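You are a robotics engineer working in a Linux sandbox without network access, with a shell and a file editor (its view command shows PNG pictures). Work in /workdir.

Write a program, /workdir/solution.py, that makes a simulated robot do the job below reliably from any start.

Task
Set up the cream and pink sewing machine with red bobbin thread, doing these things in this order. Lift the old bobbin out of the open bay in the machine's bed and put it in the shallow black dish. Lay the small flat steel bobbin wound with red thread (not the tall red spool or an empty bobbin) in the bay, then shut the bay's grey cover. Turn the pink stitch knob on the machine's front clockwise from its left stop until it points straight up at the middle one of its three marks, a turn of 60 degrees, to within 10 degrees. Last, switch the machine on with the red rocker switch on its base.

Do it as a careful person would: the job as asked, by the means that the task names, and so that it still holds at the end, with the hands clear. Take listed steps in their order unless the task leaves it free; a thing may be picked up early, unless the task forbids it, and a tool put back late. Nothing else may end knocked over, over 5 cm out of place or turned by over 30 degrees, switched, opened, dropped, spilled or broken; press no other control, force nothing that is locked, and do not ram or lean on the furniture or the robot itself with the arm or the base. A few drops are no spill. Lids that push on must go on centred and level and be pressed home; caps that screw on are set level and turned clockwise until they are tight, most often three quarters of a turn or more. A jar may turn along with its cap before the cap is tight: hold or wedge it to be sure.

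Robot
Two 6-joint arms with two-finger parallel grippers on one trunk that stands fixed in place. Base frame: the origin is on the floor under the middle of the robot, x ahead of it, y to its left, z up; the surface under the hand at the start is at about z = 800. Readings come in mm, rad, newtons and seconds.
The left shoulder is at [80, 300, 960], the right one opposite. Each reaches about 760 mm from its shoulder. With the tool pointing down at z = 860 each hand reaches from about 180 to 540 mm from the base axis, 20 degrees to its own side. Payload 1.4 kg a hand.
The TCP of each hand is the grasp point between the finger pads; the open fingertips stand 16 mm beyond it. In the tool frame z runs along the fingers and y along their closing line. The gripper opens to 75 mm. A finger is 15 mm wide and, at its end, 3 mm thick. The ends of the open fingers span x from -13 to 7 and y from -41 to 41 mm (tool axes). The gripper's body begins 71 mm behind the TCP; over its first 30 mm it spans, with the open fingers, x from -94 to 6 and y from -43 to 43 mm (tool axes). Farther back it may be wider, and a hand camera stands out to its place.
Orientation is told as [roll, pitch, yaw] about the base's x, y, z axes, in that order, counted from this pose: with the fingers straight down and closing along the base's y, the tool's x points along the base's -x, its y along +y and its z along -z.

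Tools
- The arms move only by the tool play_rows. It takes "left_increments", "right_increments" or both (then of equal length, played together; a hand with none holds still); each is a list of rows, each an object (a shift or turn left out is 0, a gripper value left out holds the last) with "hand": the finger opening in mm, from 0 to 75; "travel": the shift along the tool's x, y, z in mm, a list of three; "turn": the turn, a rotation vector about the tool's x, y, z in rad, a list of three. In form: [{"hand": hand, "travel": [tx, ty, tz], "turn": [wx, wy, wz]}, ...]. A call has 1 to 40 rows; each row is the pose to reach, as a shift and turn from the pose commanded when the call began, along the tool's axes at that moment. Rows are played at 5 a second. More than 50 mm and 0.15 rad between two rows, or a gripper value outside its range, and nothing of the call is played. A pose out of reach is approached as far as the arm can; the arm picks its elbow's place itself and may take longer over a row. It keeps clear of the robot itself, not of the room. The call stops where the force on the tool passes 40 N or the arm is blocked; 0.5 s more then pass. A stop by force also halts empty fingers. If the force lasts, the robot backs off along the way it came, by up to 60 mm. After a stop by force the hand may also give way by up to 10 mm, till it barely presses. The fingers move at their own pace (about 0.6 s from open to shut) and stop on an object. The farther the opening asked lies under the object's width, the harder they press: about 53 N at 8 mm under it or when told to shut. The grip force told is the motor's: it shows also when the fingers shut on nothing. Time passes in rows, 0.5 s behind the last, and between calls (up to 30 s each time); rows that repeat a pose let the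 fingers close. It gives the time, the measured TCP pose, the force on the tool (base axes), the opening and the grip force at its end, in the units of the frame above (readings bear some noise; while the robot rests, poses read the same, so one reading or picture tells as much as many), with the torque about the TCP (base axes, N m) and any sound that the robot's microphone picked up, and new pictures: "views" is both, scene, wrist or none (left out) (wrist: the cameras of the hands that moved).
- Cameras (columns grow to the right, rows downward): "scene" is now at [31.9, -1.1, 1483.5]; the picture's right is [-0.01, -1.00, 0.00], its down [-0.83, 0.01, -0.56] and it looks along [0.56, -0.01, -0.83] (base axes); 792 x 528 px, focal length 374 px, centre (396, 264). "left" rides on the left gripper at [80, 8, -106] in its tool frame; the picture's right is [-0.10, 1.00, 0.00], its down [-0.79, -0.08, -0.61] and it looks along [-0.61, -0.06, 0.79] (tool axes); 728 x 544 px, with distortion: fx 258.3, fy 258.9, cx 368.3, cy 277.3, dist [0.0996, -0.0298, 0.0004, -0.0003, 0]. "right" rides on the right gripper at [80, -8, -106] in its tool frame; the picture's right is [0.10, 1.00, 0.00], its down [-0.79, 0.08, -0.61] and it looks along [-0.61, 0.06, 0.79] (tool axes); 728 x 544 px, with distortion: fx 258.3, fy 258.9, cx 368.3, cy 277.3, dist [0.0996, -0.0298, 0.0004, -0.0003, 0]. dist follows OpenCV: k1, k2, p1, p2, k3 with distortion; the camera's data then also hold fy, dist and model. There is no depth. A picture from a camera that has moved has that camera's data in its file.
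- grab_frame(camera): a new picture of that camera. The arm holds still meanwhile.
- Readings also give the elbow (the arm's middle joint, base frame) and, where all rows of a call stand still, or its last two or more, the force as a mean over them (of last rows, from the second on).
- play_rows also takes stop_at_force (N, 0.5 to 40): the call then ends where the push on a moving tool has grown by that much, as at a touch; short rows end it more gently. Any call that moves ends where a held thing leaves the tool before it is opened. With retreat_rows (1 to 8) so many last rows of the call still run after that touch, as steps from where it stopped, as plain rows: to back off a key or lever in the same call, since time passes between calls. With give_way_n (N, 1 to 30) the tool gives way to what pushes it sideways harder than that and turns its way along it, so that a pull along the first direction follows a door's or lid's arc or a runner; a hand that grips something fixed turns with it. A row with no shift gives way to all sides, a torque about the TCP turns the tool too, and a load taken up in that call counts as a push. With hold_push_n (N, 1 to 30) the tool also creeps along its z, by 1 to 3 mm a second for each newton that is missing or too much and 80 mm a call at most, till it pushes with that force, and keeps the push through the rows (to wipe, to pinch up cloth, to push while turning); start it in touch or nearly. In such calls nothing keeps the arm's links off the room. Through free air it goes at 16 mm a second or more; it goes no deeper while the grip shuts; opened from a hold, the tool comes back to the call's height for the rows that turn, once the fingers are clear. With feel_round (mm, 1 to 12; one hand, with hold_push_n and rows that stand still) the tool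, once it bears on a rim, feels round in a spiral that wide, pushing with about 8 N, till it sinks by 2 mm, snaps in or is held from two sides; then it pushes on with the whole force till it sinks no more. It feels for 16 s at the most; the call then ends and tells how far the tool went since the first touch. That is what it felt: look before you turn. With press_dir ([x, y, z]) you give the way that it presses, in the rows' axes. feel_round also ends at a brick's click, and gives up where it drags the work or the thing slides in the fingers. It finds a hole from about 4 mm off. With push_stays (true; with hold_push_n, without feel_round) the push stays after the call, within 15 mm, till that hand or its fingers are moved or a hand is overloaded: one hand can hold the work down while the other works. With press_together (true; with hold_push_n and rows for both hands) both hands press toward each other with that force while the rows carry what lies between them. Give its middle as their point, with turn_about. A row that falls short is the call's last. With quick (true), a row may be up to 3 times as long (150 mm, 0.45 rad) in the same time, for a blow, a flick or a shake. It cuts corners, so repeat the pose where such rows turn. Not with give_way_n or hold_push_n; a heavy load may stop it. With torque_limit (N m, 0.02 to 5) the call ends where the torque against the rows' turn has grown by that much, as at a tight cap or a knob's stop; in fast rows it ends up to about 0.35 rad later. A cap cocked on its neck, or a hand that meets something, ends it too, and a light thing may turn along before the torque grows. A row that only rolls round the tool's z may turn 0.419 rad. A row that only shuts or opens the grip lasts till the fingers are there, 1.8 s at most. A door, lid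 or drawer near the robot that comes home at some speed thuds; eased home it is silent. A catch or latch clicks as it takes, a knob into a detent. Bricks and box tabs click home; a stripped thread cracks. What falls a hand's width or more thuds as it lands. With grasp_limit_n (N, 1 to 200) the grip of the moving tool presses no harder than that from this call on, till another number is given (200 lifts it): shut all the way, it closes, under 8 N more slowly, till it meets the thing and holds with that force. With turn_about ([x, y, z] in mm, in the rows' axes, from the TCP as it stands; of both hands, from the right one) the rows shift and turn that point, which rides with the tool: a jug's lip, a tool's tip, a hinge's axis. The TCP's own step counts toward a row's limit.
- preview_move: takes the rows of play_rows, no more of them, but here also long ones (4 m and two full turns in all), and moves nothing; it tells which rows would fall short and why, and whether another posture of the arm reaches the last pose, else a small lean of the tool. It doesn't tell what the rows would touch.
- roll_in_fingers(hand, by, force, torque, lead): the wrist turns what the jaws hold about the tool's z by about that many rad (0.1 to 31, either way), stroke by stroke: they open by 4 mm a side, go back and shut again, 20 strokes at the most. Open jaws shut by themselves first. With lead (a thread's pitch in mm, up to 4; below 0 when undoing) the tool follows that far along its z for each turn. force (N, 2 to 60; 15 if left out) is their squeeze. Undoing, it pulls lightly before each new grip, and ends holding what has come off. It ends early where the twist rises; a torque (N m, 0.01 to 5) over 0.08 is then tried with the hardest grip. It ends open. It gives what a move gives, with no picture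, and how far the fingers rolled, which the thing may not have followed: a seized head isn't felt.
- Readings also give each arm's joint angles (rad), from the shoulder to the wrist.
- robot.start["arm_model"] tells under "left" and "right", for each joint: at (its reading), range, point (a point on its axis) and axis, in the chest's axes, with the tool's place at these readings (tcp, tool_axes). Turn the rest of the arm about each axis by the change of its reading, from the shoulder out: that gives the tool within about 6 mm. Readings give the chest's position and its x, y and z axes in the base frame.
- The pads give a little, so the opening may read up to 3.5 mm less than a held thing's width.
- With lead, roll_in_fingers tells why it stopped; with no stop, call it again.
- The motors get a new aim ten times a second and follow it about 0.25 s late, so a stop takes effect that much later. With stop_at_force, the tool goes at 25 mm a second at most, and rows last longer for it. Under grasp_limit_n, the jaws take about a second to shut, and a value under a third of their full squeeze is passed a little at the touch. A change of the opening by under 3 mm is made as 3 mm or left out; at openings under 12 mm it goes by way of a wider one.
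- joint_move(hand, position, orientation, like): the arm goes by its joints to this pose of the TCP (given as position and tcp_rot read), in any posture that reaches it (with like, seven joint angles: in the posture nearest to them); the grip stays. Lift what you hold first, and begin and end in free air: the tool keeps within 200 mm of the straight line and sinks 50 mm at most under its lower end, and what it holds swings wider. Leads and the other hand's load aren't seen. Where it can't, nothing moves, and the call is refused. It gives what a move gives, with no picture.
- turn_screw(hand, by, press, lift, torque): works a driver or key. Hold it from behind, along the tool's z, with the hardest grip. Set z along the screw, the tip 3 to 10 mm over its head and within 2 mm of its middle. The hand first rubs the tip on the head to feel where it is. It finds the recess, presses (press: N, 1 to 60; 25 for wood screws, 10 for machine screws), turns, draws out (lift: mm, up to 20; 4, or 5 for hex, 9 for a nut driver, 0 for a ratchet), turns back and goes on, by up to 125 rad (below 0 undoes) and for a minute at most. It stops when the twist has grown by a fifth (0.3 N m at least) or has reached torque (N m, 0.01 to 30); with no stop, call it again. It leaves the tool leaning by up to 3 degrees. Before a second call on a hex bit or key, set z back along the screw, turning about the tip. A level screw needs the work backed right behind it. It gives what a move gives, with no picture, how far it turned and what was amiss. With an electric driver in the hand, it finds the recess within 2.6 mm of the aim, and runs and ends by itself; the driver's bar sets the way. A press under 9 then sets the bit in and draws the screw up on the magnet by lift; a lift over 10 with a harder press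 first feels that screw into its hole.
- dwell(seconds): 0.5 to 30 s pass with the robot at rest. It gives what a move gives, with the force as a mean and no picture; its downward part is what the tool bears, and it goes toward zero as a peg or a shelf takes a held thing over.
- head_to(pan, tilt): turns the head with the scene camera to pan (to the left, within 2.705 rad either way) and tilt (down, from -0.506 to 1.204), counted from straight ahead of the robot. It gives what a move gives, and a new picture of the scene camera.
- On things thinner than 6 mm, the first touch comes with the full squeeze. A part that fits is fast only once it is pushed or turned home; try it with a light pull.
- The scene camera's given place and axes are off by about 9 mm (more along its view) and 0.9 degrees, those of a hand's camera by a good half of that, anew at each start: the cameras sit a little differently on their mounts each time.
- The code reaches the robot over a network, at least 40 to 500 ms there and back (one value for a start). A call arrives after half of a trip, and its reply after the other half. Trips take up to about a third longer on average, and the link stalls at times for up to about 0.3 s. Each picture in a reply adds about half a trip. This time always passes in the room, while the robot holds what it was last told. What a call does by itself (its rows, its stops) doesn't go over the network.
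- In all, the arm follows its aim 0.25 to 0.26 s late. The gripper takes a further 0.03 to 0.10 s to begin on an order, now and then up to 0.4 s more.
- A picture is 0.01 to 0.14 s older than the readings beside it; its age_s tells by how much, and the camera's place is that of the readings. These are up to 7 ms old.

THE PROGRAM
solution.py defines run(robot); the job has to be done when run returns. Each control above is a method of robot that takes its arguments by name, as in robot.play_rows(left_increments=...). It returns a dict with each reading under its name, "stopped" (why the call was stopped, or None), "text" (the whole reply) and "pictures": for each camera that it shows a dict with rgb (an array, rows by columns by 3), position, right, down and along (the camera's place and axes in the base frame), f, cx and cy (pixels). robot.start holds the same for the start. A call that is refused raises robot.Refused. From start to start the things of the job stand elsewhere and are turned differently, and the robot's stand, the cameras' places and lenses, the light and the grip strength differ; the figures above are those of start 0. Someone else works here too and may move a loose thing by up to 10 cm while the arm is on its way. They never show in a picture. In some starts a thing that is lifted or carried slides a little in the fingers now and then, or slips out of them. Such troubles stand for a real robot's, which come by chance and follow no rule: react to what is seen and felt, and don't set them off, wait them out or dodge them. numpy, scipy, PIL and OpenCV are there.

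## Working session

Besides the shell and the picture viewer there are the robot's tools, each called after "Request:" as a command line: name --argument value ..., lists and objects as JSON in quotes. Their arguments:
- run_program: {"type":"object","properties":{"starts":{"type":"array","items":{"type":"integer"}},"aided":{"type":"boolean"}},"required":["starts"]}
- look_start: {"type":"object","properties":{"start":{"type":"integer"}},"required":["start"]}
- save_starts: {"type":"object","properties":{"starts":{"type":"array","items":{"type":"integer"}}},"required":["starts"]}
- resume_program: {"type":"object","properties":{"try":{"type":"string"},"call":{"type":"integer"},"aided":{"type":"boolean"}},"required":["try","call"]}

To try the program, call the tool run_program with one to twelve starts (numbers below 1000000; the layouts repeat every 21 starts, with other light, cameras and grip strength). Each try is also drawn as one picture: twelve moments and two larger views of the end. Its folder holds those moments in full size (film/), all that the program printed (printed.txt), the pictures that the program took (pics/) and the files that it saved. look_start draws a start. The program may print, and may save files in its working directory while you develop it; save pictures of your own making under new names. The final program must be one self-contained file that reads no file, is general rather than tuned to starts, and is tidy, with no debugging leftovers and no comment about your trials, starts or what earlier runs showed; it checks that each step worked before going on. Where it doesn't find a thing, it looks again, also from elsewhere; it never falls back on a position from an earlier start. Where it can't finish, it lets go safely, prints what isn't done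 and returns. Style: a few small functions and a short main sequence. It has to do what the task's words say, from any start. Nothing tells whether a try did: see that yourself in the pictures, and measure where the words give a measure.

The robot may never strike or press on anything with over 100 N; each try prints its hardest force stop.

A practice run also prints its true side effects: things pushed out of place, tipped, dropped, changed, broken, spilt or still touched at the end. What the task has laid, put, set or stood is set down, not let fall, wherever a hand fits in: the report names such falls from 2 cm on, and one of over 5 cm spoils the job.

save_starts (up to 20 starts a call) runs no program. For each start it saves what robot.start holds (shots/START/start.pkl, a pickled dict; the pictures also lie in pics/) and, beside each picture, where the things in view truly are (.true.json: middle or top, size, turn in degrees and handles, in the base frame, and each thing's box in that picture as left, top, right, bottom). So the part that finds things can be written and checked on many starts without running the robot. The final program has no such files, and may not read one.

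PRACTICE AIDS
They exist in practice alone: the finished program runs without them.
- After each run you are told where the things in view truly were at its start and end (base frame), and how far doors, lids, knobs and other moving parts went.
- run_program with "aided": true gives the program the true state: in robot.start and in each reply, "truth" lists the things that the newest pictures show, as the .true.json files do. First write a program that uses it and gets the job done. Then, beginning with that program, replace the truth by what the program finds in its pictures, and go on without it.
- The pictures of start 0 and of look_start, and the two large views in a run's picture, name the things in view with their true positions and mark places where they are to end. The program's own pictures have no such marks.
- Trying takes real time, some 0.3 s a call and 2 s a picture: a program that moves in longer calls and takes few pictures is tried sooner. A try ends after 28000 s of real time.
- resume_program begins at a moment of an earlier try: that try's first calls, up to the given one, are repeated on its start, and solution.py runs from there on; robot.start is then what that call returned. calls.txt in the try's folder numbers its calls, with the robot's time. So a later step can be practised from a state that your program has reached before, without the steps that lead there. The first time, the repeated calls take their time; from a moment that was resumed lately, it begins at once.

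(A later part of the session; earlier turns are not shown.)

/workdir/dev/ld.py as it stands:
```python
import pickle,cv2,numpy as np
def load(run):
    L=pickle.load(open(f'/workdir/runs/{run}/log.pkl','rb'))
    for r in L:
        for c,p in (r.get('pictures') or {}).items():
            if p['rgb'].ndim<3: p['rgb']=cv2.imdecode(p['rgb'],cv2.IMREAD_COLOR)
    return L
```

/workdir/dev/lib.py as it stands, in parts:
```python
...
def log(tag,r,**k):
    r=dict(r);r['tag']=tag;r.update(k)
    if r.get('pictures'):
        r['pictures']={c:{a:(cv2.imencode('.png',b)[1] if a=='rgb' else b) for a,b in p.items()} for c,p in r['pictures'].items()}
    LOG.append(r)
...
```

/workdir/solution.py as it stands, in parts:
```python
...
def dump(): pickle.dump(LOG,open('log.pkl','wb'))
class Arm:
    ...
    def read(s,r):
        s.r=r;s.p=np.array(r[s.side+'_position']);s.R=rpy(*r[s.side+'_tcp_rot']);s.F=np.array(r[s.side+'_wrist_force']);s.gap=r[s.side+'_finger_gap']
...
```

```bash
cd /workdir
cat > dev/core.py <<'E'
"""Fit the red bobbin to the sewing machine, set the stitch knob and switch on.

All places are in mm in the machine's frame: the origin lies on the floor under the middle
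of the bobbin bay, x points into the machine's front, y to the left, z up. The arms read
their poses too roughly for this job, so before each fine move the hand camera finds the
true pose from the machine's outlines, and the move is steered by that.
"""
from collections import namedtuple

import cv2
import numpy as np
from numpy.linalg import inv, norm
from scipy.ndimage import gaussian_filter1d
from scipy.spatial.transform import Rotation

BENCH = 800.0
BAY = np.array([0.0, 0.0, 843.0])          # middle of the bay's floor
TIP = np.array([6.5, 0.0, 16.0])           # tool frame: the fingertips' corner next to the camera

# Mixes of red, green and blue that are higher inside an outline than outside it.
PINK, GREEN, CREAM = (1, -1, 0), (-1, 1, 0), (0, -.3, 1.3)
PALE, GREY, LIGHT = (.9, -.2, 0), (-1, .3, 0), (.33, .33, .33)

# The machine's parts as rounded boxes: x, y and z spans, rounding, colour, and how many
# points to follow on the left, right, top and bottom outline.
PARTS = [
    ((35, 40), (87.5, 116.9), (977, 1002.3), 1, GREEN, (4, 4, 4, 4)),           # sew key
    ((38.8, 147), (66, 140.5), (939.4, 1095.2), 21.5, PINK, (10, 0, 4, 5)),     # head
    ((30, 160), (-210.8, -90.5), (865, 1005), 21, PALE, (8, 10, 0, 0)),         # pillar
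    ((30, 160), (-210.8, -125), (865, 1101), 21, PALE, (0, 0, 4, 0)),           # its top
    ((41, 105), (-98, 78), (1010, 1091), 28, PALE, (0, 0, 6, 0)),               # arm
    ((45.4, 45.4), (-45, 25.4), (1018.6, 1044.7), 0, GREY, (3, 3, 5, 5)),       # display
    ((-32.8, -25), (-188.6, -172.2), (813.5, 841.8), 1, PINK, (4, 4, 3, 3)),    # rocker
    ((-25.3, 195), (30, 200.8), (801, 855), 9, CREAM, (5, 0, 0, 10)),           # base, left
    ((-25.3, 195), (-210.7, -30), (801, 855), 9, CREAM, (0, 5, 0, 10)),         # base, right
    ((-24, -24), (-29.7, 29.7), (799.7, 838.5), 0, CREAM, (0, 0, 8, 8)),        # block under the bay
    ((-24, -24), (-29.7, 29.7), (799.7, 838.5), 0, LIGHT, (6, 6, 0, 0)),
]
KNOB, KNOB_RADIUS = np.array([22.0, -150.3, 989.8]), 19.7                       # its disc's face

# Corners of a shut finger (tool frame): three on its outer edge, three on its far edge.
FINGER = np.array([[5.3, 3.5, 11.5], [6.6, 6.66, -12.4], [7.7, 18.8, -44.3],
                   [6.5, 0.64, 18.5], [-7.7, -0.22, 15.7], [-44.4, 1.54, -26.9]])

Outline = namedtuple("Outline", "points outward along mix")
rng = np.random.default_rng(0)


class Unfinished(Exception):
    """A step could not be done."""


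# ---------------------------------------------------------------- geometry

def unit(v):
    return v / norm(v, axis=-1, keepdims=True)


def pose(rotation=np.eye(3), position=(0, 0, 0)):
    result = np.eye(4)
    result[:3, :3], result[:3, 3] = rotation, position
    return result


def twist(x):
    """The pose of a shift x[:3] and a rotation vector x[3:]."""
    return pose(Rotation.from_rotvec(x[3:]).as_matrix(), x[:3])


def untwist(matrix):
    return np.r_[matrix[:3, 3], Rotation.from_matrix(matrix[:3, :3]).as_rotvec()]


def carry(matrix, points):
    return np.asarray(points, float) @ matrix[:3, :3].T + matrix[:3, 3]


def tool_axes(roll_pitch_yaw):
    return Rotation.from_euler("xyz", roll_pitch_yaw).as_matrix() @ np.diag([-1.0, 1.0, -1.0])


def aim(point, lean, yaw=0.0, roll=0.0, at=TIP):
    """The tool pose with the tool point `at` on `point`; lean 0 is down, 90 ahead (degrees)."""
    axes = tool_axes(np.radians([0, -lean, yaw])) @ Rotation.from_euler("z", roll, degrees=True).as_matrix()
    return pose(axes, np.asarray(point, float) - axes @ at)


def camera_pose(picture):
    axes = np.array([picture["right"], picture["down"], picture["along"]]).T
    return pose(Rotation.from_matrix(axes).as_matrix(), picture["position"])


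# ---------------------------------------------------------------- seeing

class View:
    """A picture, its camera's pose, and the pixels that the hand leaves free."""

    def __init__(self, picture, camera):
        self.picture, self.camera = picture, camera
        self.rgb = picture["rgb"].astype(np.float32)
        self.free = np.zeros(self.rgb.shape[:2], np.uint8)
        self.free[4:-4, 4:-4] = 1

    def project(self, points):
        p = self.picture
        c = carry(inv(self.camera), points)
        xy = c[..., :2] / np.maximum(c[..., 2:], 1e-3)
        k1, k2 = p.get("dist", (0, 0))[:2]
        r2 = np.minimum((xy ** 2).sum(-1, keepdims=True), 3.2)
        return xy * (1 + k1 * r2 + k2 * r2 ** 2) * [p["f"], p.get("fy", p["f"])] + [p["cx"], p["cy"]]

    def sample(self, pixels, image=None):
        image = self.rgb if image is None else image
        grid = np.clip(pixels, -9, 9999).astype(np.float32).reshape(len(pixels), -1, 2)
        return cv2.remap(image, grid, None, cv2.INTER_LINEAR).reshape(pixels.shape[:-1] + image.shape[2:])

    def sees(self, points):
        return self.sample(self.project(points), self.free) > 0

    def hide(self, corners):
        """Mark the convex body with these corners as blocking the view."""
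        hull = cv2.convexHull(self.project(corners).astype(np.int32))
        cv2.fillConvexPoly(self.free, hull, 0)
        cv2.polylines(self.free, [hull], True, 0, 7)

    def find_edges(self, outline, reach):
        """For each outline point: the nearest edge's pixel, the way across it, and if there is one."""
        pixels = self.project(outline.points)
        along = unit(self.project(outline.points + outline.along) - pixels + 1e-9)
        across = along[:, ::-1] * [-1, 1]
        across *= np.sign(((self.project(outline.points + outline.outward) - pixels) * across).sum(1))[:, None]
        steps = np.arange(-reach - 2, reach + 2.1, 0.5)
        lines = pixels[:, None] + steps[:, None] * across[:, None]
        colours = sum(self.sample(lines + side * along[:, None]) for side in (-1.5, 0, 1.5)) / 3
        fall = -2 * gaussian_filter1d((colours * outline.mix[:, None]).sum(2), 1.6, axis=1, order=1)
        fall /= colours.mean((1, 2))[:, None] + 10
        best = (fall * np.exp(-0.35 * (steps / reach) ** 2))[:, 4:-4].argmax(1) + 4
        n = np.arange(len(best))
        for _ in range(2):
            best += np.sign(fall[n, best + 1] - fall[n, best - 1]).astype(int) * (
                np.maximum(fall[n, best + 1], fall[n, best - 1]) > fall[n, best])
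        before, peak, after = fall[n, best - 1], fall[n, best], fall[n, best + 1]
        found = (peak >= np.maximum(before, after)) & (peak > 0.015) & self.sees(outline.points)
        shift = steps[best] + found * 0.25 * (before - after) / np.minimum(before - 2 * peak + after, -1e-9)
        return pixels + shift[:, None] * across, across, found


def fit_camera(view, outline_from, before, after, spread, wide=20, tries=1):
    """Find x so that a camera at before @ twist(x) @ after sees the outline where the picture
    has it; x is expected within `spread`. Returns x and the share of the outline that fits."""
    def misses(x, edges, across, found):
        view.camera = before @ twist(x * spread) @ after
        return ((view.project(outline.points) - edges) * across).sum(1) * found

    best = (np.zeros(6), 0.0)
    for attempt in range(tries):
        x = rng.normal(size=6) * (attempt > 0)
        for reach in [r for r in (20, 14, 10, 7, 5, 4, 3, 2, 2) if r <= wide]:
            view.camera = before @ twist(x * spread) @ after
            outline = outline_from(view.camera[:3, 3])
            edges = view.find_edges(outline, reach)
            miss = misses(x, *edges)
            slope = np.stack([(misses(x + d, *edges) - miss) * 100 for d in np.eye(6) / 100], 1)
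            step, scale = np.zeros(6), max(reach / 4, 0.5)
            for slack in (4, 2, 1, 1):
                weight = (scale * (1 + ((miss + slope @ step) / (scale * slack)) ** 2)) ** -2
                step = -np.linalg.solve(slope.T * weight @ slope + np.eye(6), slope.T * weight @ miss + x)
            x = x + step
        share = ((abs(misses(x, *edges)) < 1) & edges[2]).sum() / max(view.sees(outline.points).sum(), 45)
        best = max(best, (x, share), key=lambda result: result[1])
        if share > 0.8:
            break
    view.camera = before @ twist(best[0] * spread) @ after
    return best[0] * spread, best[1]


def machine_profile():
    """Rows of y, z, outward y and z, front x, back x, rounding and colour mix."""
    rows = []
    for xs, ys, zs, rounding, mix, counts in PARTS:
        for (axis, sign), count in zip([(0, 1), (0, -1), (1, 1), (1, -1)], counts):
            low, high = (zs, ys)[axis]
            for t in np.linspace(low + rounding + 4, high - rounding - 4, count):
                place, outward = [t, t], [0, 0]
                place[axis], outward[axis] = (ys, zs)[axis][sign > 0], sign
                rows.append([*place, *outward, *xs, rounding, *mix])
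    for angle in np.radians(np.arange(0, 360, 20)):
        outward = np.array([np.cos(angle), np.sin(angle)])
        rows.append([*(KNOB[1:] + KNOB_RADIUS * outward), *outward, KNOB[0], 30, 1, *PINK])
    return np.array(rows, float)


def machine_outline(eye, profile=machine_profile()):
    """The machine's outline as seen from `eye`."""
    outward = np.c_[np.zeros(len(profile)), profile[:, 2:4]]
    along = np.cross(outward, [1, 0, 0])
    front, back, rounding = profile[:, 4:7].T
    side_shows = ((eye[1:] - profile[:, :2]) * profile[:, 2:4]).sum(1) > 0
    core = np.c_[np.where(side_shows, back - rounding, front + rounding), profile[:, :2]]
    core -= rounding[:, None] * outward
    grazing = unit(np.cross(along, core - eye))
    grazing *= np.sign((grazing * outward).sum(1))[:, None]
    return Outline(core + rounding[:, None] * grazing, grazing, along, profile[:, 7:])


def finger_outline(gap):
    """The open fingers' outline in the tool frame."""
    rows = []
    for side in (1, -1):
        corners = (FINGER + [0, gap / 2, 0]) * [1, side, 1]
        for a, b, count, outward in [(1, 0, 8, side), (2, 1, 10, side), (4, 5, 10, -side)]:
            edge = corners[b] - corners[a]
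            rows += [[corners[a] + t * edge, [0, outward, 0], unit(edge)] for t in np.linspace(.15, .85, count)]
        rows += [[(corners[0] + corners[3]) / 2, [1, 0, 1], [0, 1, 0]]] * 2
    points, outward, along = np.array(rows, float).transpose(1, 0, 2)
    return Outline(points, outward, along, -np.tile(LIGHT, (len(rows), 1)))


def find_machine(robot):
    """The machine's frame in the base frame, from the head camera."""
    for pan, tilt in [(0.05, 0.9), (0.35, 0.8), (-0.3, 0.8), (0.05, 0.6)]:
        picture = robot.head_to(pan=pan, tilt=tilt)["pictures"]["scene"]
        view = View(picture, camera_pose(picture))
        home, share = fit_machine(view)
        if share > 0.45:
            return home
    raise Unfinished("the sewing machine was not found")


def fit_machine(view):
    """Fit the machine in a head camera view, starting from the blobs that may be its pink head."""
    camera, head = view.camera, np.array([70.0, 103.0, 1040.0])
    xy, colours = top_view(view, head[2], (300, 950), (-500, 700), 3)
    red, green, blue = np.moveaxis(colours / (colours.sum(2, keepdims=True) + 10), 2, 0)
    heads = sorted(blobs((red - green > 0.15) & (blue - green > 0.02)), key=np.sum)[-3:]
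    best = (np.eye(4), 0.0)
    for blob in heads[::-1]:
        for yaw in (0, 0.25, -0.25):
            guess = twist(np.r_[xy[blob].mean(0), head[2], 0, 0, yaw])
            _, share = fit_camera(view, machine_outline, pose(position=head), inv(guess) @ camera,
                                  np.array([15, 15, 8, .015, .015, .07]), tries=8)
            best = max(best, (view.camera, share), key=lambda result: result[1])
            if best[1] > 0.6:
                break
        if best[1] > 0.6:
            break
    view.camera = best[0]
    bay = camera @ inv(view.camera) @ pose(position=BAY)
    return twist(np.r_[bay[:2, 3], 0, 0, 0, untwist(bay)[5]]), best[1]


def top_view(view, z, x_span, y_span, step):
    """The picture laid on the level plane at height z: the cells' places and colours."""
    xy = np.stack(np.meshgrid(np.arange(*x_span, step), np.arange(*y_span, step), indexing="ij"), 2)
    return xy, view.sample(view.project(np.dstack([xy, np.full(xy.shape[:2], z)])))


def blobs(mask, least=6):
    count, labels, stats, _ = cv2.connectedComponentsWithStats(mask.astype(np.uint8))
    return [labels == i for i in range(1, count) if stats[i, cv2.CC_STAT_AREA] >= least]


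# ---------------------------------------------------------------- moving

class Arm:
    """One arm, moved by true tool poses in the machine's frame."""

    def __init__(self, robot, side):
        self.robot, self.side = robot, side
        self.home = np.eye(4)                  # the machine's frame in the base frame
        self.error = np.eye(4)                 # the true tool pose in the frame of the read one
        self.located = False
        self.take(robot.start)
        self.command = self.read
        self.mount = inv(self.read) @ camera_pose(robot.start["pictures"][side])

    def take(self, reply):
        self.read = pose(tool_axes(reply[self.side + "_tcp_rot"]), reply[self.side + "_position"])
        self.gap = reply[self.side + "_finger_gap"]
        return reply

    @property
    def pose(self):
        return inv(self.home) @ self.read @ self.error

    @property
    def tip(self):
        return carry(self.pose, TIP)

    def play(self, commands, hand=None, **options):
        """Play a list of commanded poses (base frame)."""
        shifts = [untwist(inv(self.command) @ command) for command in commands]
        rows = [{"travel": x[:3].tolist(), "turn": x[3:].tolist()} for x in shifts]
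        if hand is not None:
            rows = [dict(row, hand=hand) for row in rows]
        reply = self.take(self.robot.play_rows(**{self.side + "_increments": rows}, **options))
        self.command = self.read if reply["stopped"] else commands[-1]
        return reply

    def glide(self, command, pace=25.0, **options):
        """Go straight to a commanded pose, at about `pace` mm a row, easing in and out."""
        x = untwist(inv(self.command) @ command)
        count = int(min(37, np.ceil(1.3 * max(norm(x[:3]) / pace, norm(x[3:]) / 0.11, 0.1))))
        t = np.minimum(np.arange(1, count + 3) / count, 1)
        t -= 0.3 * np.sin(2 * np.pi * t) / (2 * np.pi)
        return self.play([self.command @ twist(x * share) for share in t], **options)

    def go(self, target, **options):
        """Move to a tool pose; friction leaves the tool some mm off it."""
        return self.glide(self.home @ target @ inv(self.error), **options)

    def nudge(self, target, **options):
        """Move the command on by what the tool lacks of a pose, to work against friction."""
        return self.glide(self.command @ self.error @ inv(self.pose) @ target @ inv(self.error), **options)

    def off(self, target):
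        """How far the fingertips are from where that tool pose has them."""
        return carry(target, TIP) - self.tip

    def settle(self, target, within=1.0):
        for _ in range(8):
            if np.all(abs(self.off(target)) < within):
                break
            self.nudge(target)

    def grip(self, gap, force=200):
        return self.play([self.command] * 2, hand=gap, grasp_limit_n=force)

    def picture(self):
        return self.take(self.robot.grab_frame(camera=self.side))["pictures"][self.side]

    def calibrate(self):
        """Find how the camera sits on the hand, from the open fingers in its picture."""
        view, outline = View(self.picture(), self.mount), finger_outline(self.gap)
        _, share = fit_camera(view, lambda eye: outline, self.mount, np.eye(4),
                              np.array([3, 3, 5.5, .005, .005, .005]), tries=6)
        if share > 0.7:
            self.mount = view.camera
        return share > 0.7

    def view(self):
        """A picture from the hand camera, placed by the present estimate of the tool's pose."""
        view, half = View(self.picture(), self.mount), self.gap / 2
        finger = np.array([[7, 3, 17], [-9, 0, 17], [7, 27, -50], [7, 28, -68], [-90, 28, -68], [-85, -1, -68], [7, -1, -68]])
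        for side in (1, -1):
            view.hide((finger + [0, half, 0]) * [1, side, 1])
        view.hide([[x, y, z] for x in (9, -90) for y in (-44, 44) for z in (-57, -110)])
        view.camera = self.pose @ self.mount
        return view

    def look(self):
        """Correct the tool's pose by the machine's outline. Returns the view, or None if it won't fit."""
        view = self.view()
        near, far = np.array([4, 4, 4, .015, .015, .015]), np.array([14, 14, 14, .05, .05, .05])
        for spread, wide, tries in [(near, 10, 3), (far, 20, 40)][not self.located:]:
            x, share = fit_camera(view, machine_outline, self.pose, self.mount, spread, wide, tries)
            if share > 0.65:
                self.error, self.located = self.error @ twist(x), True
                return view
        return None
E
cat > dev/t4.py <<'E'
import sys,pickle,json,time;sys.path.insert(0,'/workdir/dev')
from core import *
from ld import load
np.set_printoptions(precision=2,suppress=True,linewidth=170)
for s in range(0,40):
    st=pickle.load(open(f'/workdir/shots/{s}/start.pkl','rb'));p=st['pictures']['scene']
    bay=[t['top'] for t in json.load(open(f'/workdir/shots/{s}/pics/000_scene.true.json'))['things'] if t['name']=='bobbin bay'][0]
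    t=time.time();h,sh=fit_machine(View(p,camera_pose(p)));x=untwist(h)
    print(s,(x[:2]-bay[:2]).round(),round(np.degrees(x[5]),1),round(sh,2),round(time.time()-t,1),end=' | ')
E
cd dev; python3 t4.py
```

```text
0 [-9.  1.] 0.1 0.88 0.0 | 1 [-9. 18.] 1.3 0.87 0.0 | 2 [11. -2.] -0.4 0.87 0.0 | 3 [ 6. -1.] 0.5 0.89 0.0 | 4 [ 2. -4.] -1.0 0.88 0.0 | 5 [ 18. -12.] -0.2 0.88 0.0 | 6 [ 9. 14.] 0.3 0.89 0.0 | 7 [11. -3.] 0.0 0.89 0.0 | 8 [2. 7.] 0.2 0.86 0.0 | 9 [ 1. -2.] -0.1 0.85 0.0 | 10 [-7. -6.] -0.4 0.88 0.0 | 11 [ 7. 15.] -0.3 0.88 0.0 | 12 [-8.  9.] 0.4 0.89 0.0 | 13 [  2. -12.] -0.5 0.85 0.0 | 14 [7. 6.] 1.1 0.83 0.0 | 15 [-13.  -7.] 0.2 0.86 0.0 | 16 [-3.  5.] -0.7 0.89 0.0 | 17 [  7. -12.] -0.2 0.89 0.0 | 18 [ 1. -2.] -0.2 0.89 0.0 | 19 [  5. -25.] -0.2 0.89 0.0 | 20 [-11.   6.] 0.5 0.91 0.0 | 21 [9. 0.] -0.1 0.89 0.0 | 22 [ 9. -1.] 0.1 0.88 0.0 | 23 [ 6. 14.] 0.6 0.89 0.0 | 24 [-17.  -9.] 0.3 0.88 0.0 | 25 [ 10. -10.] -0.1 0.88 0.0 | 26 [0. 7.] -0.0 0.88 0.0 | 27 [ 3. -6.] -0.3 0.89 0.0 | 28 [ 1. -3.] 0.4 0.88 0.0 | 29 [13. -8.] 0.2 0.87 0.0 | 30 [ 4. -6.] 0.5 0.86 0.0 | 31 [-5. -2.] 0.4 0.89 0.0 | 32 [ 6. -1.] -0.5 0.89 0.0 | 33 [13. -8.] 0.1 0.86 0.0 | 34 [ 2. 15.] -0.0 0.86 0.0 | 35 [9. 9.] 0.3 0.88 0.0 | 36 [-7.  2.] 0.7 0.86 0.0 | 37 [ 5. -0.] 0.4 0.85 0.0 | 38 [11. 13.] 0.2 0.88 0.0 | 39 [-2.  8.] 0.3 0.86 0.0 | 
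```

```bash
cd /workdir; cat > dev/wrap.py <<'E'


# ======== development wrapper
import pickle as _pk
np.set_printoptions(precision=1, suppress=True, linewidth=170)
_LOG = []; _TXT = open('trace.txt', 'w'); _N = [0]
def note(*a): print(*a, file=_TXT, flush=True)
def _keep(name, r, **k):
    r = dict(r); r['call'] = name; r['n'] = _N[0]; r.update(k)
    if r.get('pictures'):
        r['pictures'] = {c: {a: (cv2.imencode('.png', b)[1] if a == 'rgb' else b) for a, b in p.items()} for c, p in r['pictures'].items()}
    _LOG.append(r)
class _Proxy:
    def __init__(s, robot): s._r = robot; s.start = robot.start; s.Refused = robot.Refused; _keep('start', robot.start)
    def __getattr__(s, name):
        def call(**k):
            r = getattr(s._r, name)(**k); _N[0] += 1; _keep(name, r, args=k); return r
        return call
def _truth(r):
    out = []
    for t in r.get('truth') or []:
        if t['name'] in ('fitted bobbin', 'red bobbin'): out.append(f"{t['name'][:3]}{t['centre']}t{t['tilt']}")
        if t['name'] in ('bobbin cover', 'stitch dial', 'sewing machine power switch'): out.append(f"{t['name'].split()[-1]}={t['now']}")
    return ' '.join(out)
_play, _look, _view = Arm.play, Arm.look, Arm.view
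def _play2(s, commands, **k):
    r = _play(s, commands, **k)
    extra = [f'{a}={r[a]}' for a in r if 'sound' in a or 'heard' in a]
    note(_N[0], s.side[0], r['t'], 'tip', s.tip, 'lag', commands[-1][:3, 3] - s.read[:3, 3], 'F', np.array(r[s.side + '_wrist_force']), 'gap', s.gap, r['stopped'] or '', *extra)
    _LOG[-1].update(pose=s.pose)
    return r
def _view2(s):
    v = _view(s); _LOG[-1].update(pose=s.pose, mount=s.mount, home=s.home, side=s.side); return v
def _look2(s):
    before = s.tip; v = _look(s); x = untwist(s.error); a = Rotation.from_matrix(s.pose[:3, :3] @ np.diag([-1., 1, -1])).as_euler('xyz', degrees=True)
    _LOG[-1].update(pose=s.pose, ok=v is not None)
    note(_N[0], s.side[0], 'LOOK', v is not None, 'tip', s.tip, 'moved', s.tip - before, 'att', a, _truth(_LOG[-1]))
    return v
Arm.play, Arm.look, Arm.view = _play2, _look2, _view2
_run = run
def run(robot):
    try: _run(_Proxy(robot))
    finally: _pk.dump(_LOG, open('log.pkl', 'wb'))
E
cat > dev/e3.py <<'E'
def begin(robot):
    L,R=Arm(robot,'left'),Arm(robot,'right')
    R.go(aim([340,-430,930],42));L.go(aim([340,330,930],42))
    note('cal',L.calibrate(),R.calibrate())
    L.home=R.home=find_machine(robot);note(untwist(L.home))
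    return L,R
def run(robot):
    L,R=begin(robot)
    L.go(aim([-110,20,930],43),hand=34);L.look()
    T=aim([-15,0,895],43);L.go(T);L.look()
    L.take(robot.dwell(seconds=2));note('dwell',L.tip)
    T=aim([1,0,875],43);L.nudge(T);L.settle(T);L.look();L.settle(T);L.look()
    for z in(868,861,854,848,845,845):
        L.nudge(aim([1,0,z],43))
    L.look()
    L.grip(0,20);L.look()
    for z in(851,858,866,880):
        L.nudge(aim([1,0,z],43))
    L.look()
    L.go(aim([-80,0,885],43));L.look()
    L.go(aim([-200,-170,860],43));L.look()
    for z in(830,815,808,805): L.nudge(aim([-200,-170,z],43))
    L.look();L.grip(34);L.go(aim([-200,-170,880],43));L.look()
    for x in (269,300,330):
      for lean,yaw in((43,0),(30,0),(43,-40)):
        T=aim([x,30,802],lean,yaw);d=untwist(inv(L.command)@T)
        r=robot.preview_move(left_increments=[dict(travel=d[:3].tolist(),turn=d[3:].tolist())]);note(x,lean,yaw,r['text'][:250])
E
cat dev/core.py dev/e3.py dev/wrap.py > solution.py
```

```text
(no output)
```

Request:
run_program --starts '[0]' --aided true

```text
start 0: the program crashed; ended at 6 s after 3 calls; force stops 0; side effects: none; picture: runs/005_start0/film.png
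truly, at the start (base frame, mm): fitted bobbin middle [640.0, 40.0, 849.0], turned 90.0 degrees; coin dish top [440.0, -130.0, 804.0], turned 90.0 degrees; red bobbin middle [567.0, 83.0, 806.0], turned 25.0 degrees; bobbin bay top [640.0, 40.0, 843.0], turned -90.0 degrees; bobbin cover middle [669.0, 40.0, 896.0], turned to 100.0 degrees (shut 0.0, open 100.0); stitch dial middle [663.0, -110.0, 990.0], turned to 0.0 degrees (shut 0.0, open 120.0); sewing machine power switch middle [612.0, -140.0, 829.0], turned to -12.0 degrees (shut -12.0, open 12.0); denim pocket middle [461.0, 382.0, 801.0], its own corners [[535.0, 324.0, 801.0], [518.0, 451.0, 801.0], [390.0, 439.0, 801.0], [408.0, 312.0, 801.0]], 100% lying open; worn knee panel middle [452.0, 203.0, 801.0], its own corners [[511.0, 121.0, 801.0], [531.0, 258.0, 801.0], [396.0, 282.0, 801.0], [376.0, 146.0, 801.0]], 100% lying open; coin dish middle [440.0, -130.0, 807.0], turned 90.0 degrees; pin cushion middle [441.0, -501.0, 819.0]; red thread spool middle [605.0, -240.0, 827.0], turned -90.0 degrees; empty bobbin middle [615.0, -360.0, 806.0], turned -90.0 degrees; sewing bench upper left drawer middle [515.0, -405.0, 689.0], slid to 0.0 (shut 0.0, open 328.0); sewing bench upper far left drawer middle [515.0, 185.0, 689.0], slid to 0.0 (shut 0.0, open 328.0); presser foot lever middle [672.0, 192.0, 1000.0], turned to 0.2 degrees (shut 0.0, open 50.0)
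truly, at the end (base frame, mm): fitted bobbin middle [640.0, 40.0, 849.0], turned 90.0 degrees; coin dish top [440.0, -130.0, 804.0], turned 90.0 degrees; red bobbin middle [567.0, 83.0, 806.0], turned 25.0 degrees; bobbin bay top [640.0, 40.0, 843.0], turned -90.0 degrees; bobbin cover middle [669.0, 40.0, 896.0], turned to 100.0 degrees (shut 0.0, open 100.0); stitch dial middle [663.0, -110.0, 990.0], turned to 0.0 degrees (shut 0.0, open 120.0); sewing machine power switch middle [612.0, -140.0, 829.0], turned to -12.0 degrees (shut -12.0, open 12.0); pin cushion middle [441.0, -501.0, 819.0]; denim pocket middle [461.0, 382.0, 801.0], its own corners [[535.0, 324.0, 801.0], [518.0, 451.0, 801.0], [390.0, 439.0, 801.0], [408.0, 312.0, 801.0]], 100% lying open; worn knee panel middle [452.0, 203.0, 801.0], its own corners [[511.0, 121.0, 801.0], [531.0, 258.0, 801.0], [396.0, 282.0, 801.0], [376.0, 146.0, 801.0]], 100% lying open; stock ribbon reel middle [545.0, -600.0, 812.0], turned -90.0 degrees; sewing bench upper left drawer middle [515.0, -405.0, 689.0], slid to 0.0 (shut 0.0, open 328.0); empty bobbin middle [615.0, -400.0, 806.0], turned -90.0 degrees; empty bobbin middle [615.0, -360.0, 806.0], turned -90.0 degrees; coin dish middle [440.0, -130.0, 807.0], turned 90.0 degrees; sewing bench upper far left drawer middle [515.0, 185.0, 689.0], slid to 0.0 (shut 0.0, open 328.0)
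truly, parts that move: bobbin cover turns from 0 (shut) to 100 (open) degrees: 100 at the start, 100 to 100 on the way, 100 at the end; stitch dial turns from 0 (shut) to 120 (open) degrees: 0 at the start, 0 to 0 on the way, 0 at the end; sewing machine power switch turns from -12 (shut) to 12 (open) degrees: -12 at the start, -12 to -12 on the way, -12 at the end; sewing bench upper left drawer slides from 0 (shut) to 328 (open) mm: 0 at the start, 0 to 0 on the way, 0 at the end; sewing bench upper far left drawer slides from 0 (shut) to 328 (open) mm: 0 at the start, 0 to 0 on the way, 0 at the end; presser foot lever turns from 0 (shut) to 50 (open) degrees: 0.2 at the start, 0.2 to 0.2 on the way, 0.2 at the end; sewing machine sew key slides from 0 (shut) to 3 (open) mm: -0 at the start, -0 to -0 on the way, -0 at the end
Traceback (most recent call last):
  File "solution.py", line 429, in run
    try: _run(_Proxy(robot))
         ~~~~^^^^^^^^^^^^^^^
  File "solution.py", line 368, in run
    L,R=begin(robot)
        ~~~~~^^^^^^^
  File "solution.py", line 364, in begin
    note('cal',L.calibrate(),R.calibrate())
               ~~~~~~~~~~~^^
  File "solution.py", line 334, in calibrate
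    view, outline = View(self.picture(), self.mount), finger_outline(self.gap)
                         ~~~~~~~~~~~~^^
  File "solution.py", line 330, in picture
    return self.take(self.robot.grab_frame(camera=self.side))["pictures"][self.side]
           ~~~~~~~~~^^^^^^^^^^^^^^^^^^^^^^^^^^^^^^^^^^^^^^^^^
  File "solution.py", line 278, in take
    self.read = pose(tool_axes(reply[self.side + "_tcp_rot"]), reply[self.side + "_position"])
                               ~~~~~^^^^^^^^^^^^^^^^^^^^^^^^
KeyError: 'left_tcp_rot'
```

```bash
cd /workdir; python3 - <<'E'
s=open('dev/core.py').read()
s=s.replace('''self.take(self.robot.grab_frame(camera=self.side))["pictures"]''','''self.play([self.command], views="wrist")["pictures"]''')
open('dev/core.py','w').write(s)
E
cat dev/core.py dev/e3.py dev/wrap.py > solution.py
```

```text
(no output)
```

Request:
run_program --starts '[0]' --aided true

```text
start 0: the program ran to its end; ended at 72 s after 64 calls; force stops 0; side effects: none; picture: runs/006_start0/film.png
truly, at the start (base frame, mm): fitted bobbin middle [640.0, 40.0, 849.0], turned 90.0 degrees; coin dish top [440.0, -130.0, 804.0], turned 90.0 degrees; red bobbin middle [567.0, 83.0, 806.0], turned 25.0 degrees; bobbin bay top [640.0, 40.0, 843.0], turned -90.0 degrees; bobbin cover middle [669.0, 40.0, 896.0], turned to 100.0 degrees (shut 0.0, open 100.0); stitch dial middle [663.0, -110.0, 990.0], turned to 0.0 degrees (shut 0.0, open 120.0); sewing machine power switch middle [612.0, -140.0, 829.0], turned to -12.0 degrees (shut -12.0, open 12.0); denim pocket middle [461.0, 382.0, 801.0], its own corners [[535.0, 324.0, 801.0], [518.0, 451.0, 801.0], [390.0, 439.0, 801.0], [408.0, 312.0, 801.0]], 100% lying open; worn knee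 panel middle [452.0, 203.0, 801.0], its own corners [[511.0, 121.0, 801.0], [531.0, 258.0, 801.0], [396.0, 282.0, 801.0], [376.0, 146.0, 801.0]], 100% lying open; coin dish middle [440.0, -130.0, 807.0], turned 90.0 degrees; pin cushion middle [441.0, -501.0, 819.0]; red thread spool middle [605.0, -240.0, 827.0], turned -90.0 degrees; empty bobbin middle [615.0, -360.0, 806.0], turned -90.0 degrees; sewing bench upper left drawer middle [515.0, -405.0, 689.0], slid to 0.0 (shut 0.0, open 328.0); sewing bench upper far left drawer middle [515.0, 185.0, 689.0], slid to 0.0 (shut 0.0, open 328.0); presser foot lever middle [672.0, 192.0, 1000.0], turned to 0.2 degrees (shut 0.0, open 50.0)
truly, at the end (base frame, mm): fitted bobbin middle [637.0, 38.0, 849.0], turned 93.0 degrees; coin dish top [439.0, -129.0, 804.0], turned 90.0 degrees; red bobbin middle [567.0, 83.0, 806.0], turned 25.0 degrees; bobbin bay top [640.0, 40.0, 843.0], turned -90.0 degrees; bobbin cover middle [669.0, 40.0, 896.0], turned to 100.0 degrees (shut 0.0, open 100.0); stitch dial middle [663.0, -110.0, 990.0], turned to 0.0 degrees (shut 0.0, open 120.0); sewing machine power switch middle [612.0, -140.0, 829.0], turned to -12.0 degrees (shut -12.0, open 12.0); coin dish middle [439.0, -129.0, 807.0], turned 90.0 degrees; pin cushion middle [441.0, -501.0, 819.0]; stock ribbon reel middle [545.0, -600.0, 812.0], turned -90.0 degrees; red thread spool middle [605.0, -240.0, 827.0], turned -90.0 degrees; sewing bench upper left drawer middle [515.0, -405.0, 689.0], slid to 0.0 (shut 0.0, open 328.0); empty bobbin middle [615.0, -400.0, 806.0], turned -90.0 degrees; empty bobbin middle [615.0, -360.0, 806.0], turned -90.0 degrees; worn knee panel middle [452.0, 203.0, 801.0], its own corners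 [[511.0, 121.0, 801.0], [531.0, 258.0, 801.0], [396.0, 282.0, 801.0], [376.0, 146.0, 801.0]], 100% lying open; empty reel middle [545.0, -720.0, 812.0], turned -90.0 degrees
truly, parts that move: bobbin cover turns from 0 (shut) to 100 (open) degrees: 100 at the start, 100 to 100 on the way, 100 at the end; stitch dial turns from 0 (shut) to 120 (open) degrees: 0 at the start, 0 to 0 on the way, 0 at the end; sewing machine power switch turns from -12 (shut) to 12 (open) degrees: -12 at the start, -12 to -12 on the way, -12 at the end; sewing bench upper left drawer slides from 0 (shut) to 328 (open) mm: 0 at the start, 0 to 0 on the way, 0 at the end; sewing bench upper far left drawer slides from 0 (shut) to 328 (open) mm: 0 at the start, 0 to 0 on the way, 0 at the end; presser foot lever turns from 0 (shut) to 50 (open) degrees: 0.2 at the start, 0.2 to 0.2 on the way, 0.2 at the end; sewing machine sew key slides from 0 (shut) to 3 (open) mm: -0 at the start, -0 to -0 on the way, -0 at the end; sewing machine needle bar slides from 0 (shut) to 12 (open) mm: -0 at the start, -0 to -0 on the way, -0 at the end
```

```bash
cd /workdir; cat $(ls -d runs/* | tail -1)/trace.txt | cut -c1-230
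```

```text
1 r 2.8 tip [ 339.  -429.4  929.9] lag [ 0.9 -0.6  0. ] F [ 1.8 -1.   1.5] gap 75.0 
2 l 5.6 tip [339.9 330.2 931.3] lag [-0.1 -0.1 -1.4] F [ 2.2 -1.2  0.5] gap 75.0 
3 l 6.3 tip [339.9 330.2 931.2] lag [-0.1 -0.1 -1.3] F [ 1.6 -0.1  2.1] gap 75.0 
4 r 7.2 tip [ 338.9 -429.5  929.8] lag [ 1.  -0.5  0.1] F [ 0.4 -0.3  0.2] gap 75.0 
cal True True
[629.5  39.2   0.    0.    0.    0. ]
6 l 12.8 tip [-109.2   21.1  933.3] lag [-0.8 -1.2 -3.3] F [-4.1  3.2 -1.2] gap 34.4 
7 l 13.6 tip [-109.2   21.1  933.3] lag [-0.8 -1.2 -3.3] F [-3.5  4.2 -0.6] gap 34.4 
7 l LOOK True tip [-123.7   17.6  938.8] moved [-14.5  -3.5   5.6] att [ -5.1 -44.    4.4] fit[640.0, 40.0, 849.0]t0 red[567.0, 83.0, 806.0]t0 cover=100.0 dial=0.0 switch=-12.0
8 l 16.0 tip [-17.3  -1.9 891. ] lag [2.2 1.8 4.1] F [ 4.2 -1.9  2.9] gap 34.4 
9 l 16.8 tip [-17.5  -1.1 888.5] lag [2.4 1.1 6.6] F [ 7.8 -4.2  0.6] gap 34.4 
9 l LOOK True tip [-19.4  -1.4 884.8] moved [-2.1  0.5 -6.2] att [  0.5 -42.6  -0.2] fit[640.0, 40.0, 849.0]t0 red[567.0, 83.0, 806.0]t0 cover=100.0 dial=0.0 switch=-12.0
dwell [-19.4  -1.2 884.8]
11 l 20.3 tip [ -4.8  -2.  897.9] lag [  9.    2.6 -16.4] F [-3.8  2.   1.2] gap 34.4 
12 l 21.1 tip [-11.9   3.  872.5] lag [ 21.1  -0.  -13.9] F [ 2.2 -1.9 -1.7] gap 34.4 
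13 l 21.9 tip [ -9.2   2.1 870.4] lag [31.2 -2.  -9.5] F [-1.  -0.8 -0.3] gap 34.4 
14 l 22.6 tip [ -9.6   2.6 869.4] lag [41.8 -4.4 -3.9] F [-0.7 -0.1 -1.5] gap 34.4 
15 l 23.4 tip [ -0.8  -1.7 901. ] lag [ 44.4  -2.9 -30.4] F [-3.   1.1  3.2] gap 34.4 
16 l 24.1 tip [-11.7   3.4 868.1] lag [ 55.3  -6.3 -23.4] F [ 2.4 -0.7 -1.7] gap 34.4 
17 l 24.9 tip [-11.1   4.5 864.6] lag [ 67.3 -10.5 -13. ] F [-0.7  0.1 -0.9] gap 34.4 
18 l 25.6 tip [ -1.6  -0.3 894.6] lag [ 70.6 -10.2 -32.8] F [-3.   2.1  1.9] gap 34.4 
19 l 26.4 tip [-10.9   5.1 862. ] lag [ 81.  -15.1 -19.7] F [ 3.5 -1.4 -4.3] gap 34.4 
20 l 27.2 tip [ -9.3   4.6 860.2] lag [ 79.5 -14.7 -18. ] F [ 2.5 -0.9 -2.9] gap 34.4 
20 l LOOK True tip [  0.2  -0.2 868.3] moved [11.1 -5.2  6.3] att [  0.2 -42.3  -0.3] fit[640.0, 40.0, 849.0]t0 red[567.0, 83.0, 806.0]t0 cover=100.0 dial=0.0 switch=-12.0
21 l 28.4 tip [  0.6  -0.6 873.7] lag [ 80.  -14.  -16.7] F [ 2.7 -1.3 -3.9] gap 34.4 
22 l 29.6 tip [  3.2  -0.9 892.2] lag [ 78.  -13.2 -33.9] F [-10.    5.3  -1.7] gap 34.4 
23 l 30.7 tip [  1.2   0.  869.7] lag [ 76.9 -13.2 -28.5] F [ 5.  -1.9  0. ] gap 34.4 
24 l 31.9 tip [  0.4   0.2 873.5] lag [ 77.8 -13.4 -27. ] F [ 2.7 -1.6  0.4] gap 34.4 
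25 l 33.1 tip [  2.9  -0.4 888.8] lag [ 76.  -13.1 -40.7] F [-5.5  3.2  1.2] gap 34.4 
26 l 34.2 tip [ -0.2   0.1 867.1] lag [ 76.3 -13.2 -32.7] F [ 3.2 -2.7  0.4] gap 34.2 
27 l 35.4 tip [  3.1  -0.5 881.5] lag [ 74.7 -12.6 -39.2] F [-1.7  0.1  0.6] gap 34.4 
28 l 36.7 tip [ -1.3   0.6 864.8] lag [ 76.5 -13.3 -28.9] F [-10.5   6.1  -1.7] gap 34.4 
29 l 37.5 tip [  0.7  -0.3 869.4] lag [ 74.6 -12.4 -33.5] F [ 2.5 -1.2  0.7] gap 34.4 
29 l LOOK True tip [ -9.4   5.9 861. ] moved [-8.1  5.3 -3.8] att [  0.4 -42.   -0.4] fit[640.0, 40.0, 849.0]t0 red[567.0, 83.0, 806.0]t0 cover=100.0 dial=0.0 switch=-12.0
30 l 38.3 tip [ -5.6   4.4 873.7] lag [ 81.7 -16.7 -39.8] F [-5.3  2.9  1.1] gap 34.4 
31 l 39.1 tip [ -4.5   3.3 870. ] lag [ 86.6 -20.  -49.2] F [-5.5  2.   1.9] gap 34.4 
32 l 39.9 tip [ -9.6   6.3 846.5] lag [ 95.7 -25.7 -41.7] F [ 1.4 -0.2 -0.9] gap 34.4 
33 l 41.0 tip [ -0.3   1.3 841.2] lag [ 97.1 -26.9 -35.1] F [ 1.4 -0.5 -2.6] gap 34.4 
34 l 41.8 tip [ -0.3   1.3 841.2] lag [ 98.5 -28.1 -31.3] F [ 1.8 -2.  -2.9] gap 34.4 
35 l 42.9 tip [ -1.3   1.8 845.5] lag [100.9 -29.8 -31.8] F [ 1.2 -0.4 -1.2] gap 34.4 
36 l 43.7 tip [ -1.3   1.8 845.5] lag [100.9 -29.8 -31.8] F [ 2.6 -0.6 -1.8] gap 34.4 
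36 l LOOK True tip [  3.8  -0.1 846.5] moved [ 5.1 -1.9  1. ] att [  0.2 -42.7  -0.2] fit[640.0, 40.0, 849.0]t0 red[567.0, 83.0, 806.0]t0 cover=100.0 dial=0.0 switch=-12.0
37 l 46.5 tip [  8.5  -1.5 855.9] lag [ 96.6 -28.5 -41.4] F [-1.1  1.2 -0.5] gap 0.0 
38 l 47.3 tip [  8.5  -1.5 856. ] lag [ 96.6 -28.5 -41.5] F [-1.   1.5 -0.2] gap 0.0 
38 l LOOK True tip [  7.7  -0.5 856.6] moved [-0.7  1.1  0.7] att [ -0.6 -44.5   0.7] fit[638.0, 38.0, 849.0]t0 red[567.0, 83.0, 806.0]t0 cover=100.0 dial=0.0 switch=-12.0
39 l 48.5 tip [  3.1   0.5 856.8] lag [ 94.4 -29.2 -47.1] F [-1.   0.6  0.3] gap 0.0 
40 l 49.7 tip [ -1.3   1.9 859.1] lag [ 96.7 -31.  -48. ] F [-3.4  1.9  1.3] gap 0.0 
41 l 50.4 tip [ -1.3   1.8 859.2] lag [ 99.3 -32.7 -41.3] F [-3.9  1.9  1.1] gap 0.0 
42 l 51.2 tip [  2.1   0.4 869.5] lag [ 99.5 -33.1 -31. ] F [-3.9  2.3  1.3] gap 0.0 
43 l 51.9 tip [ -0.9   1.7 863.7] lag [102.3 -34.2 -25.1] F [-2.9  2.1  1.3] gap 0.0 
43 l LOOK True tip [  4.3   0.3 864.9] moved [ 2.2 -0.1 -4.5] att [  0.1 -43.    0.1] fit[638.0, 38.0, 849.0]t0 red[567.0, 83.0, 806.0]t0 cover=100.0 dial=0.0 switch=-12.0
44 l 55.2 tip [-183.1   31.5  892.9] lag [103.3 -31.2  -7.9] F [ 2.9 -2.5 -0.2] gap 0.0 
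45 l 55.9 tip [-183.1   31.5  892.8] lag [103.3 -31.2  -7.8] F [ 4.5 -2.5  0.1] gap 0.0 
45 l LOOK True tip [-190.6   31.6  893.7] moved [-7.5  0.1  0.8] att [  0.7 -43.8  -1.1] fit[637.0, 38.0, 849.0]t0 red[567.0, 83.0, 806.0]t0 cover=100.0 dial=0.0 switch=-12.0
46 l 59.2 tip [-306.8 -135.1  866.8] lag [107.1 -34.5  -7.1] F [-1.6  5.4 -0.2] gap 0.0 
47 l 59.9 tip [-306.8 -135.2  866.8] lag [107.1 -34.4  -7.1] F [-2.2  5.   0. ] gap 0.0 
47 l LOOK True tip [-314.7 -137.   860.3] moved [-7.9 -1.9 -6.5] att [ -0.1 -43.7  -0.9] fit[637.0, 38.0, 849.0]t0 red[567.0, 83.0, 806.0]t0 cover=100.0 dial=0.0 switch=-12.0
48 l 62.3 tip [-200.  -168.9  832.8] lag [107.2 -34.3 -12.8] F [-5.6  8.6  0. ] gap 0.0 
49 l 63.5 tip [-200.  -171.2  816.2] lag [106.2 -33.1 -14. ] F [-2.2  3.3  0.4] gap 0.0 
50 l 64.7 tip [-199.  -170.4  806.9] lag [104.7 -33.  -12.8] F [ 2.2 -2.2  0.6] gap 0.0 
51 l 65.8 tip [-200.5 -170.   804.5] lag [105.  -33.  -12.2] F [ 0.6 -2.4 -0.1] gap 0.0 
52 l 66.6 tip [-200.5 -170.   804.4] lag [105.  -33.  -12.1] F [ 0.4 -1.9  0.9] gap 0.0 
52 l LOOK True tip [-200.8 -171.3  807.6] moved [-0.3 -1.3  3.1] att [ -0.3 -42.6  -0.2] fit[637.0, 38.0, 849.0]t0 red[567.0, 83.0, 806.0]t0 cover=100.0 dial=0.0 switch=-12.0
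53 l 67.8 tip [-201.  -171.4  807.5] lag [105.2 -32.8 -12. ] F [-1.7  1.7  1.4] gap 34.0 
54 l 70.3 tip [-305.8 -136.3  880.1] lag [106.1 -33.2  -0.5] F [ 2.  -4.9 -1. ] gap 34.0 
55 l 71.1 tip [-305.8 -136.3  880.1] lag [106.1 -33.2  -0.5] F [ 2.1 -4.8 -0.2] gap 34.0 
55 l LOOK True tip [-305.2 -134.9  877.5] moved [ 0.6  1.4 -2.7] att [  1.2 -44.2  -1.1] fit[637.0, 38.0, 849.0]t0 red[567.0, 83.0, 806.0]t0 cover=100.0 dial=0.0 switch=-12.0
269 43 0 left hand would fall short: row 1 (row 1: the arm would meet the robot's body; short by 90.0 mm and 0.017 rad; no clear posture reaches the last pose from here)
269 30 0 left hand would fall short: row 1 (row 1: the arm would meet the robot's body; short by 37.0 mm and 0.035 rad; no clear posture reaches the last pose from here)
269 43 -40 left hand would fall short: row 1 (row 1: the arm would meet the robot's body; short by 85.0 mm and 0.244 rad; no clear posture reaches the last pose from here)
300 43 0 left hand would fall short: row 1 (row 1: the arm would meet the robot's body; short by 81.0 mm and 0.035 rad; no clear posture reaches the last pose from here; it does with the tool turned by [-0.262, 0.384, -0.262] rad 
300 30 0 every row is in reach
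300 43 -40 left hand would fall short: row 1 (row 1: the arm would meet the robot's body; short by 74.0 mm and 0.227 rad; no clear posture reaches the last pose from here)
330 43 0 left hand would fall short: row 1 (row 1: the arm would meet the robot's body; short by 72.0 mm and 0.035 rad; no clear posture reaches the last pose from here; it does with the tool turned by [0.0, 0.262, 0.0] rad about 
330 30 0 every row is in reach
330 43 -40 left hand would fall short: row 1 (row 1: the arm would meet the robot's body; short by 67.0 mm and 0.227 rad; no clear posture reaches the last pose from here; it does with the tool turned by [0.175, 0.192, 0.0] rad ab
```

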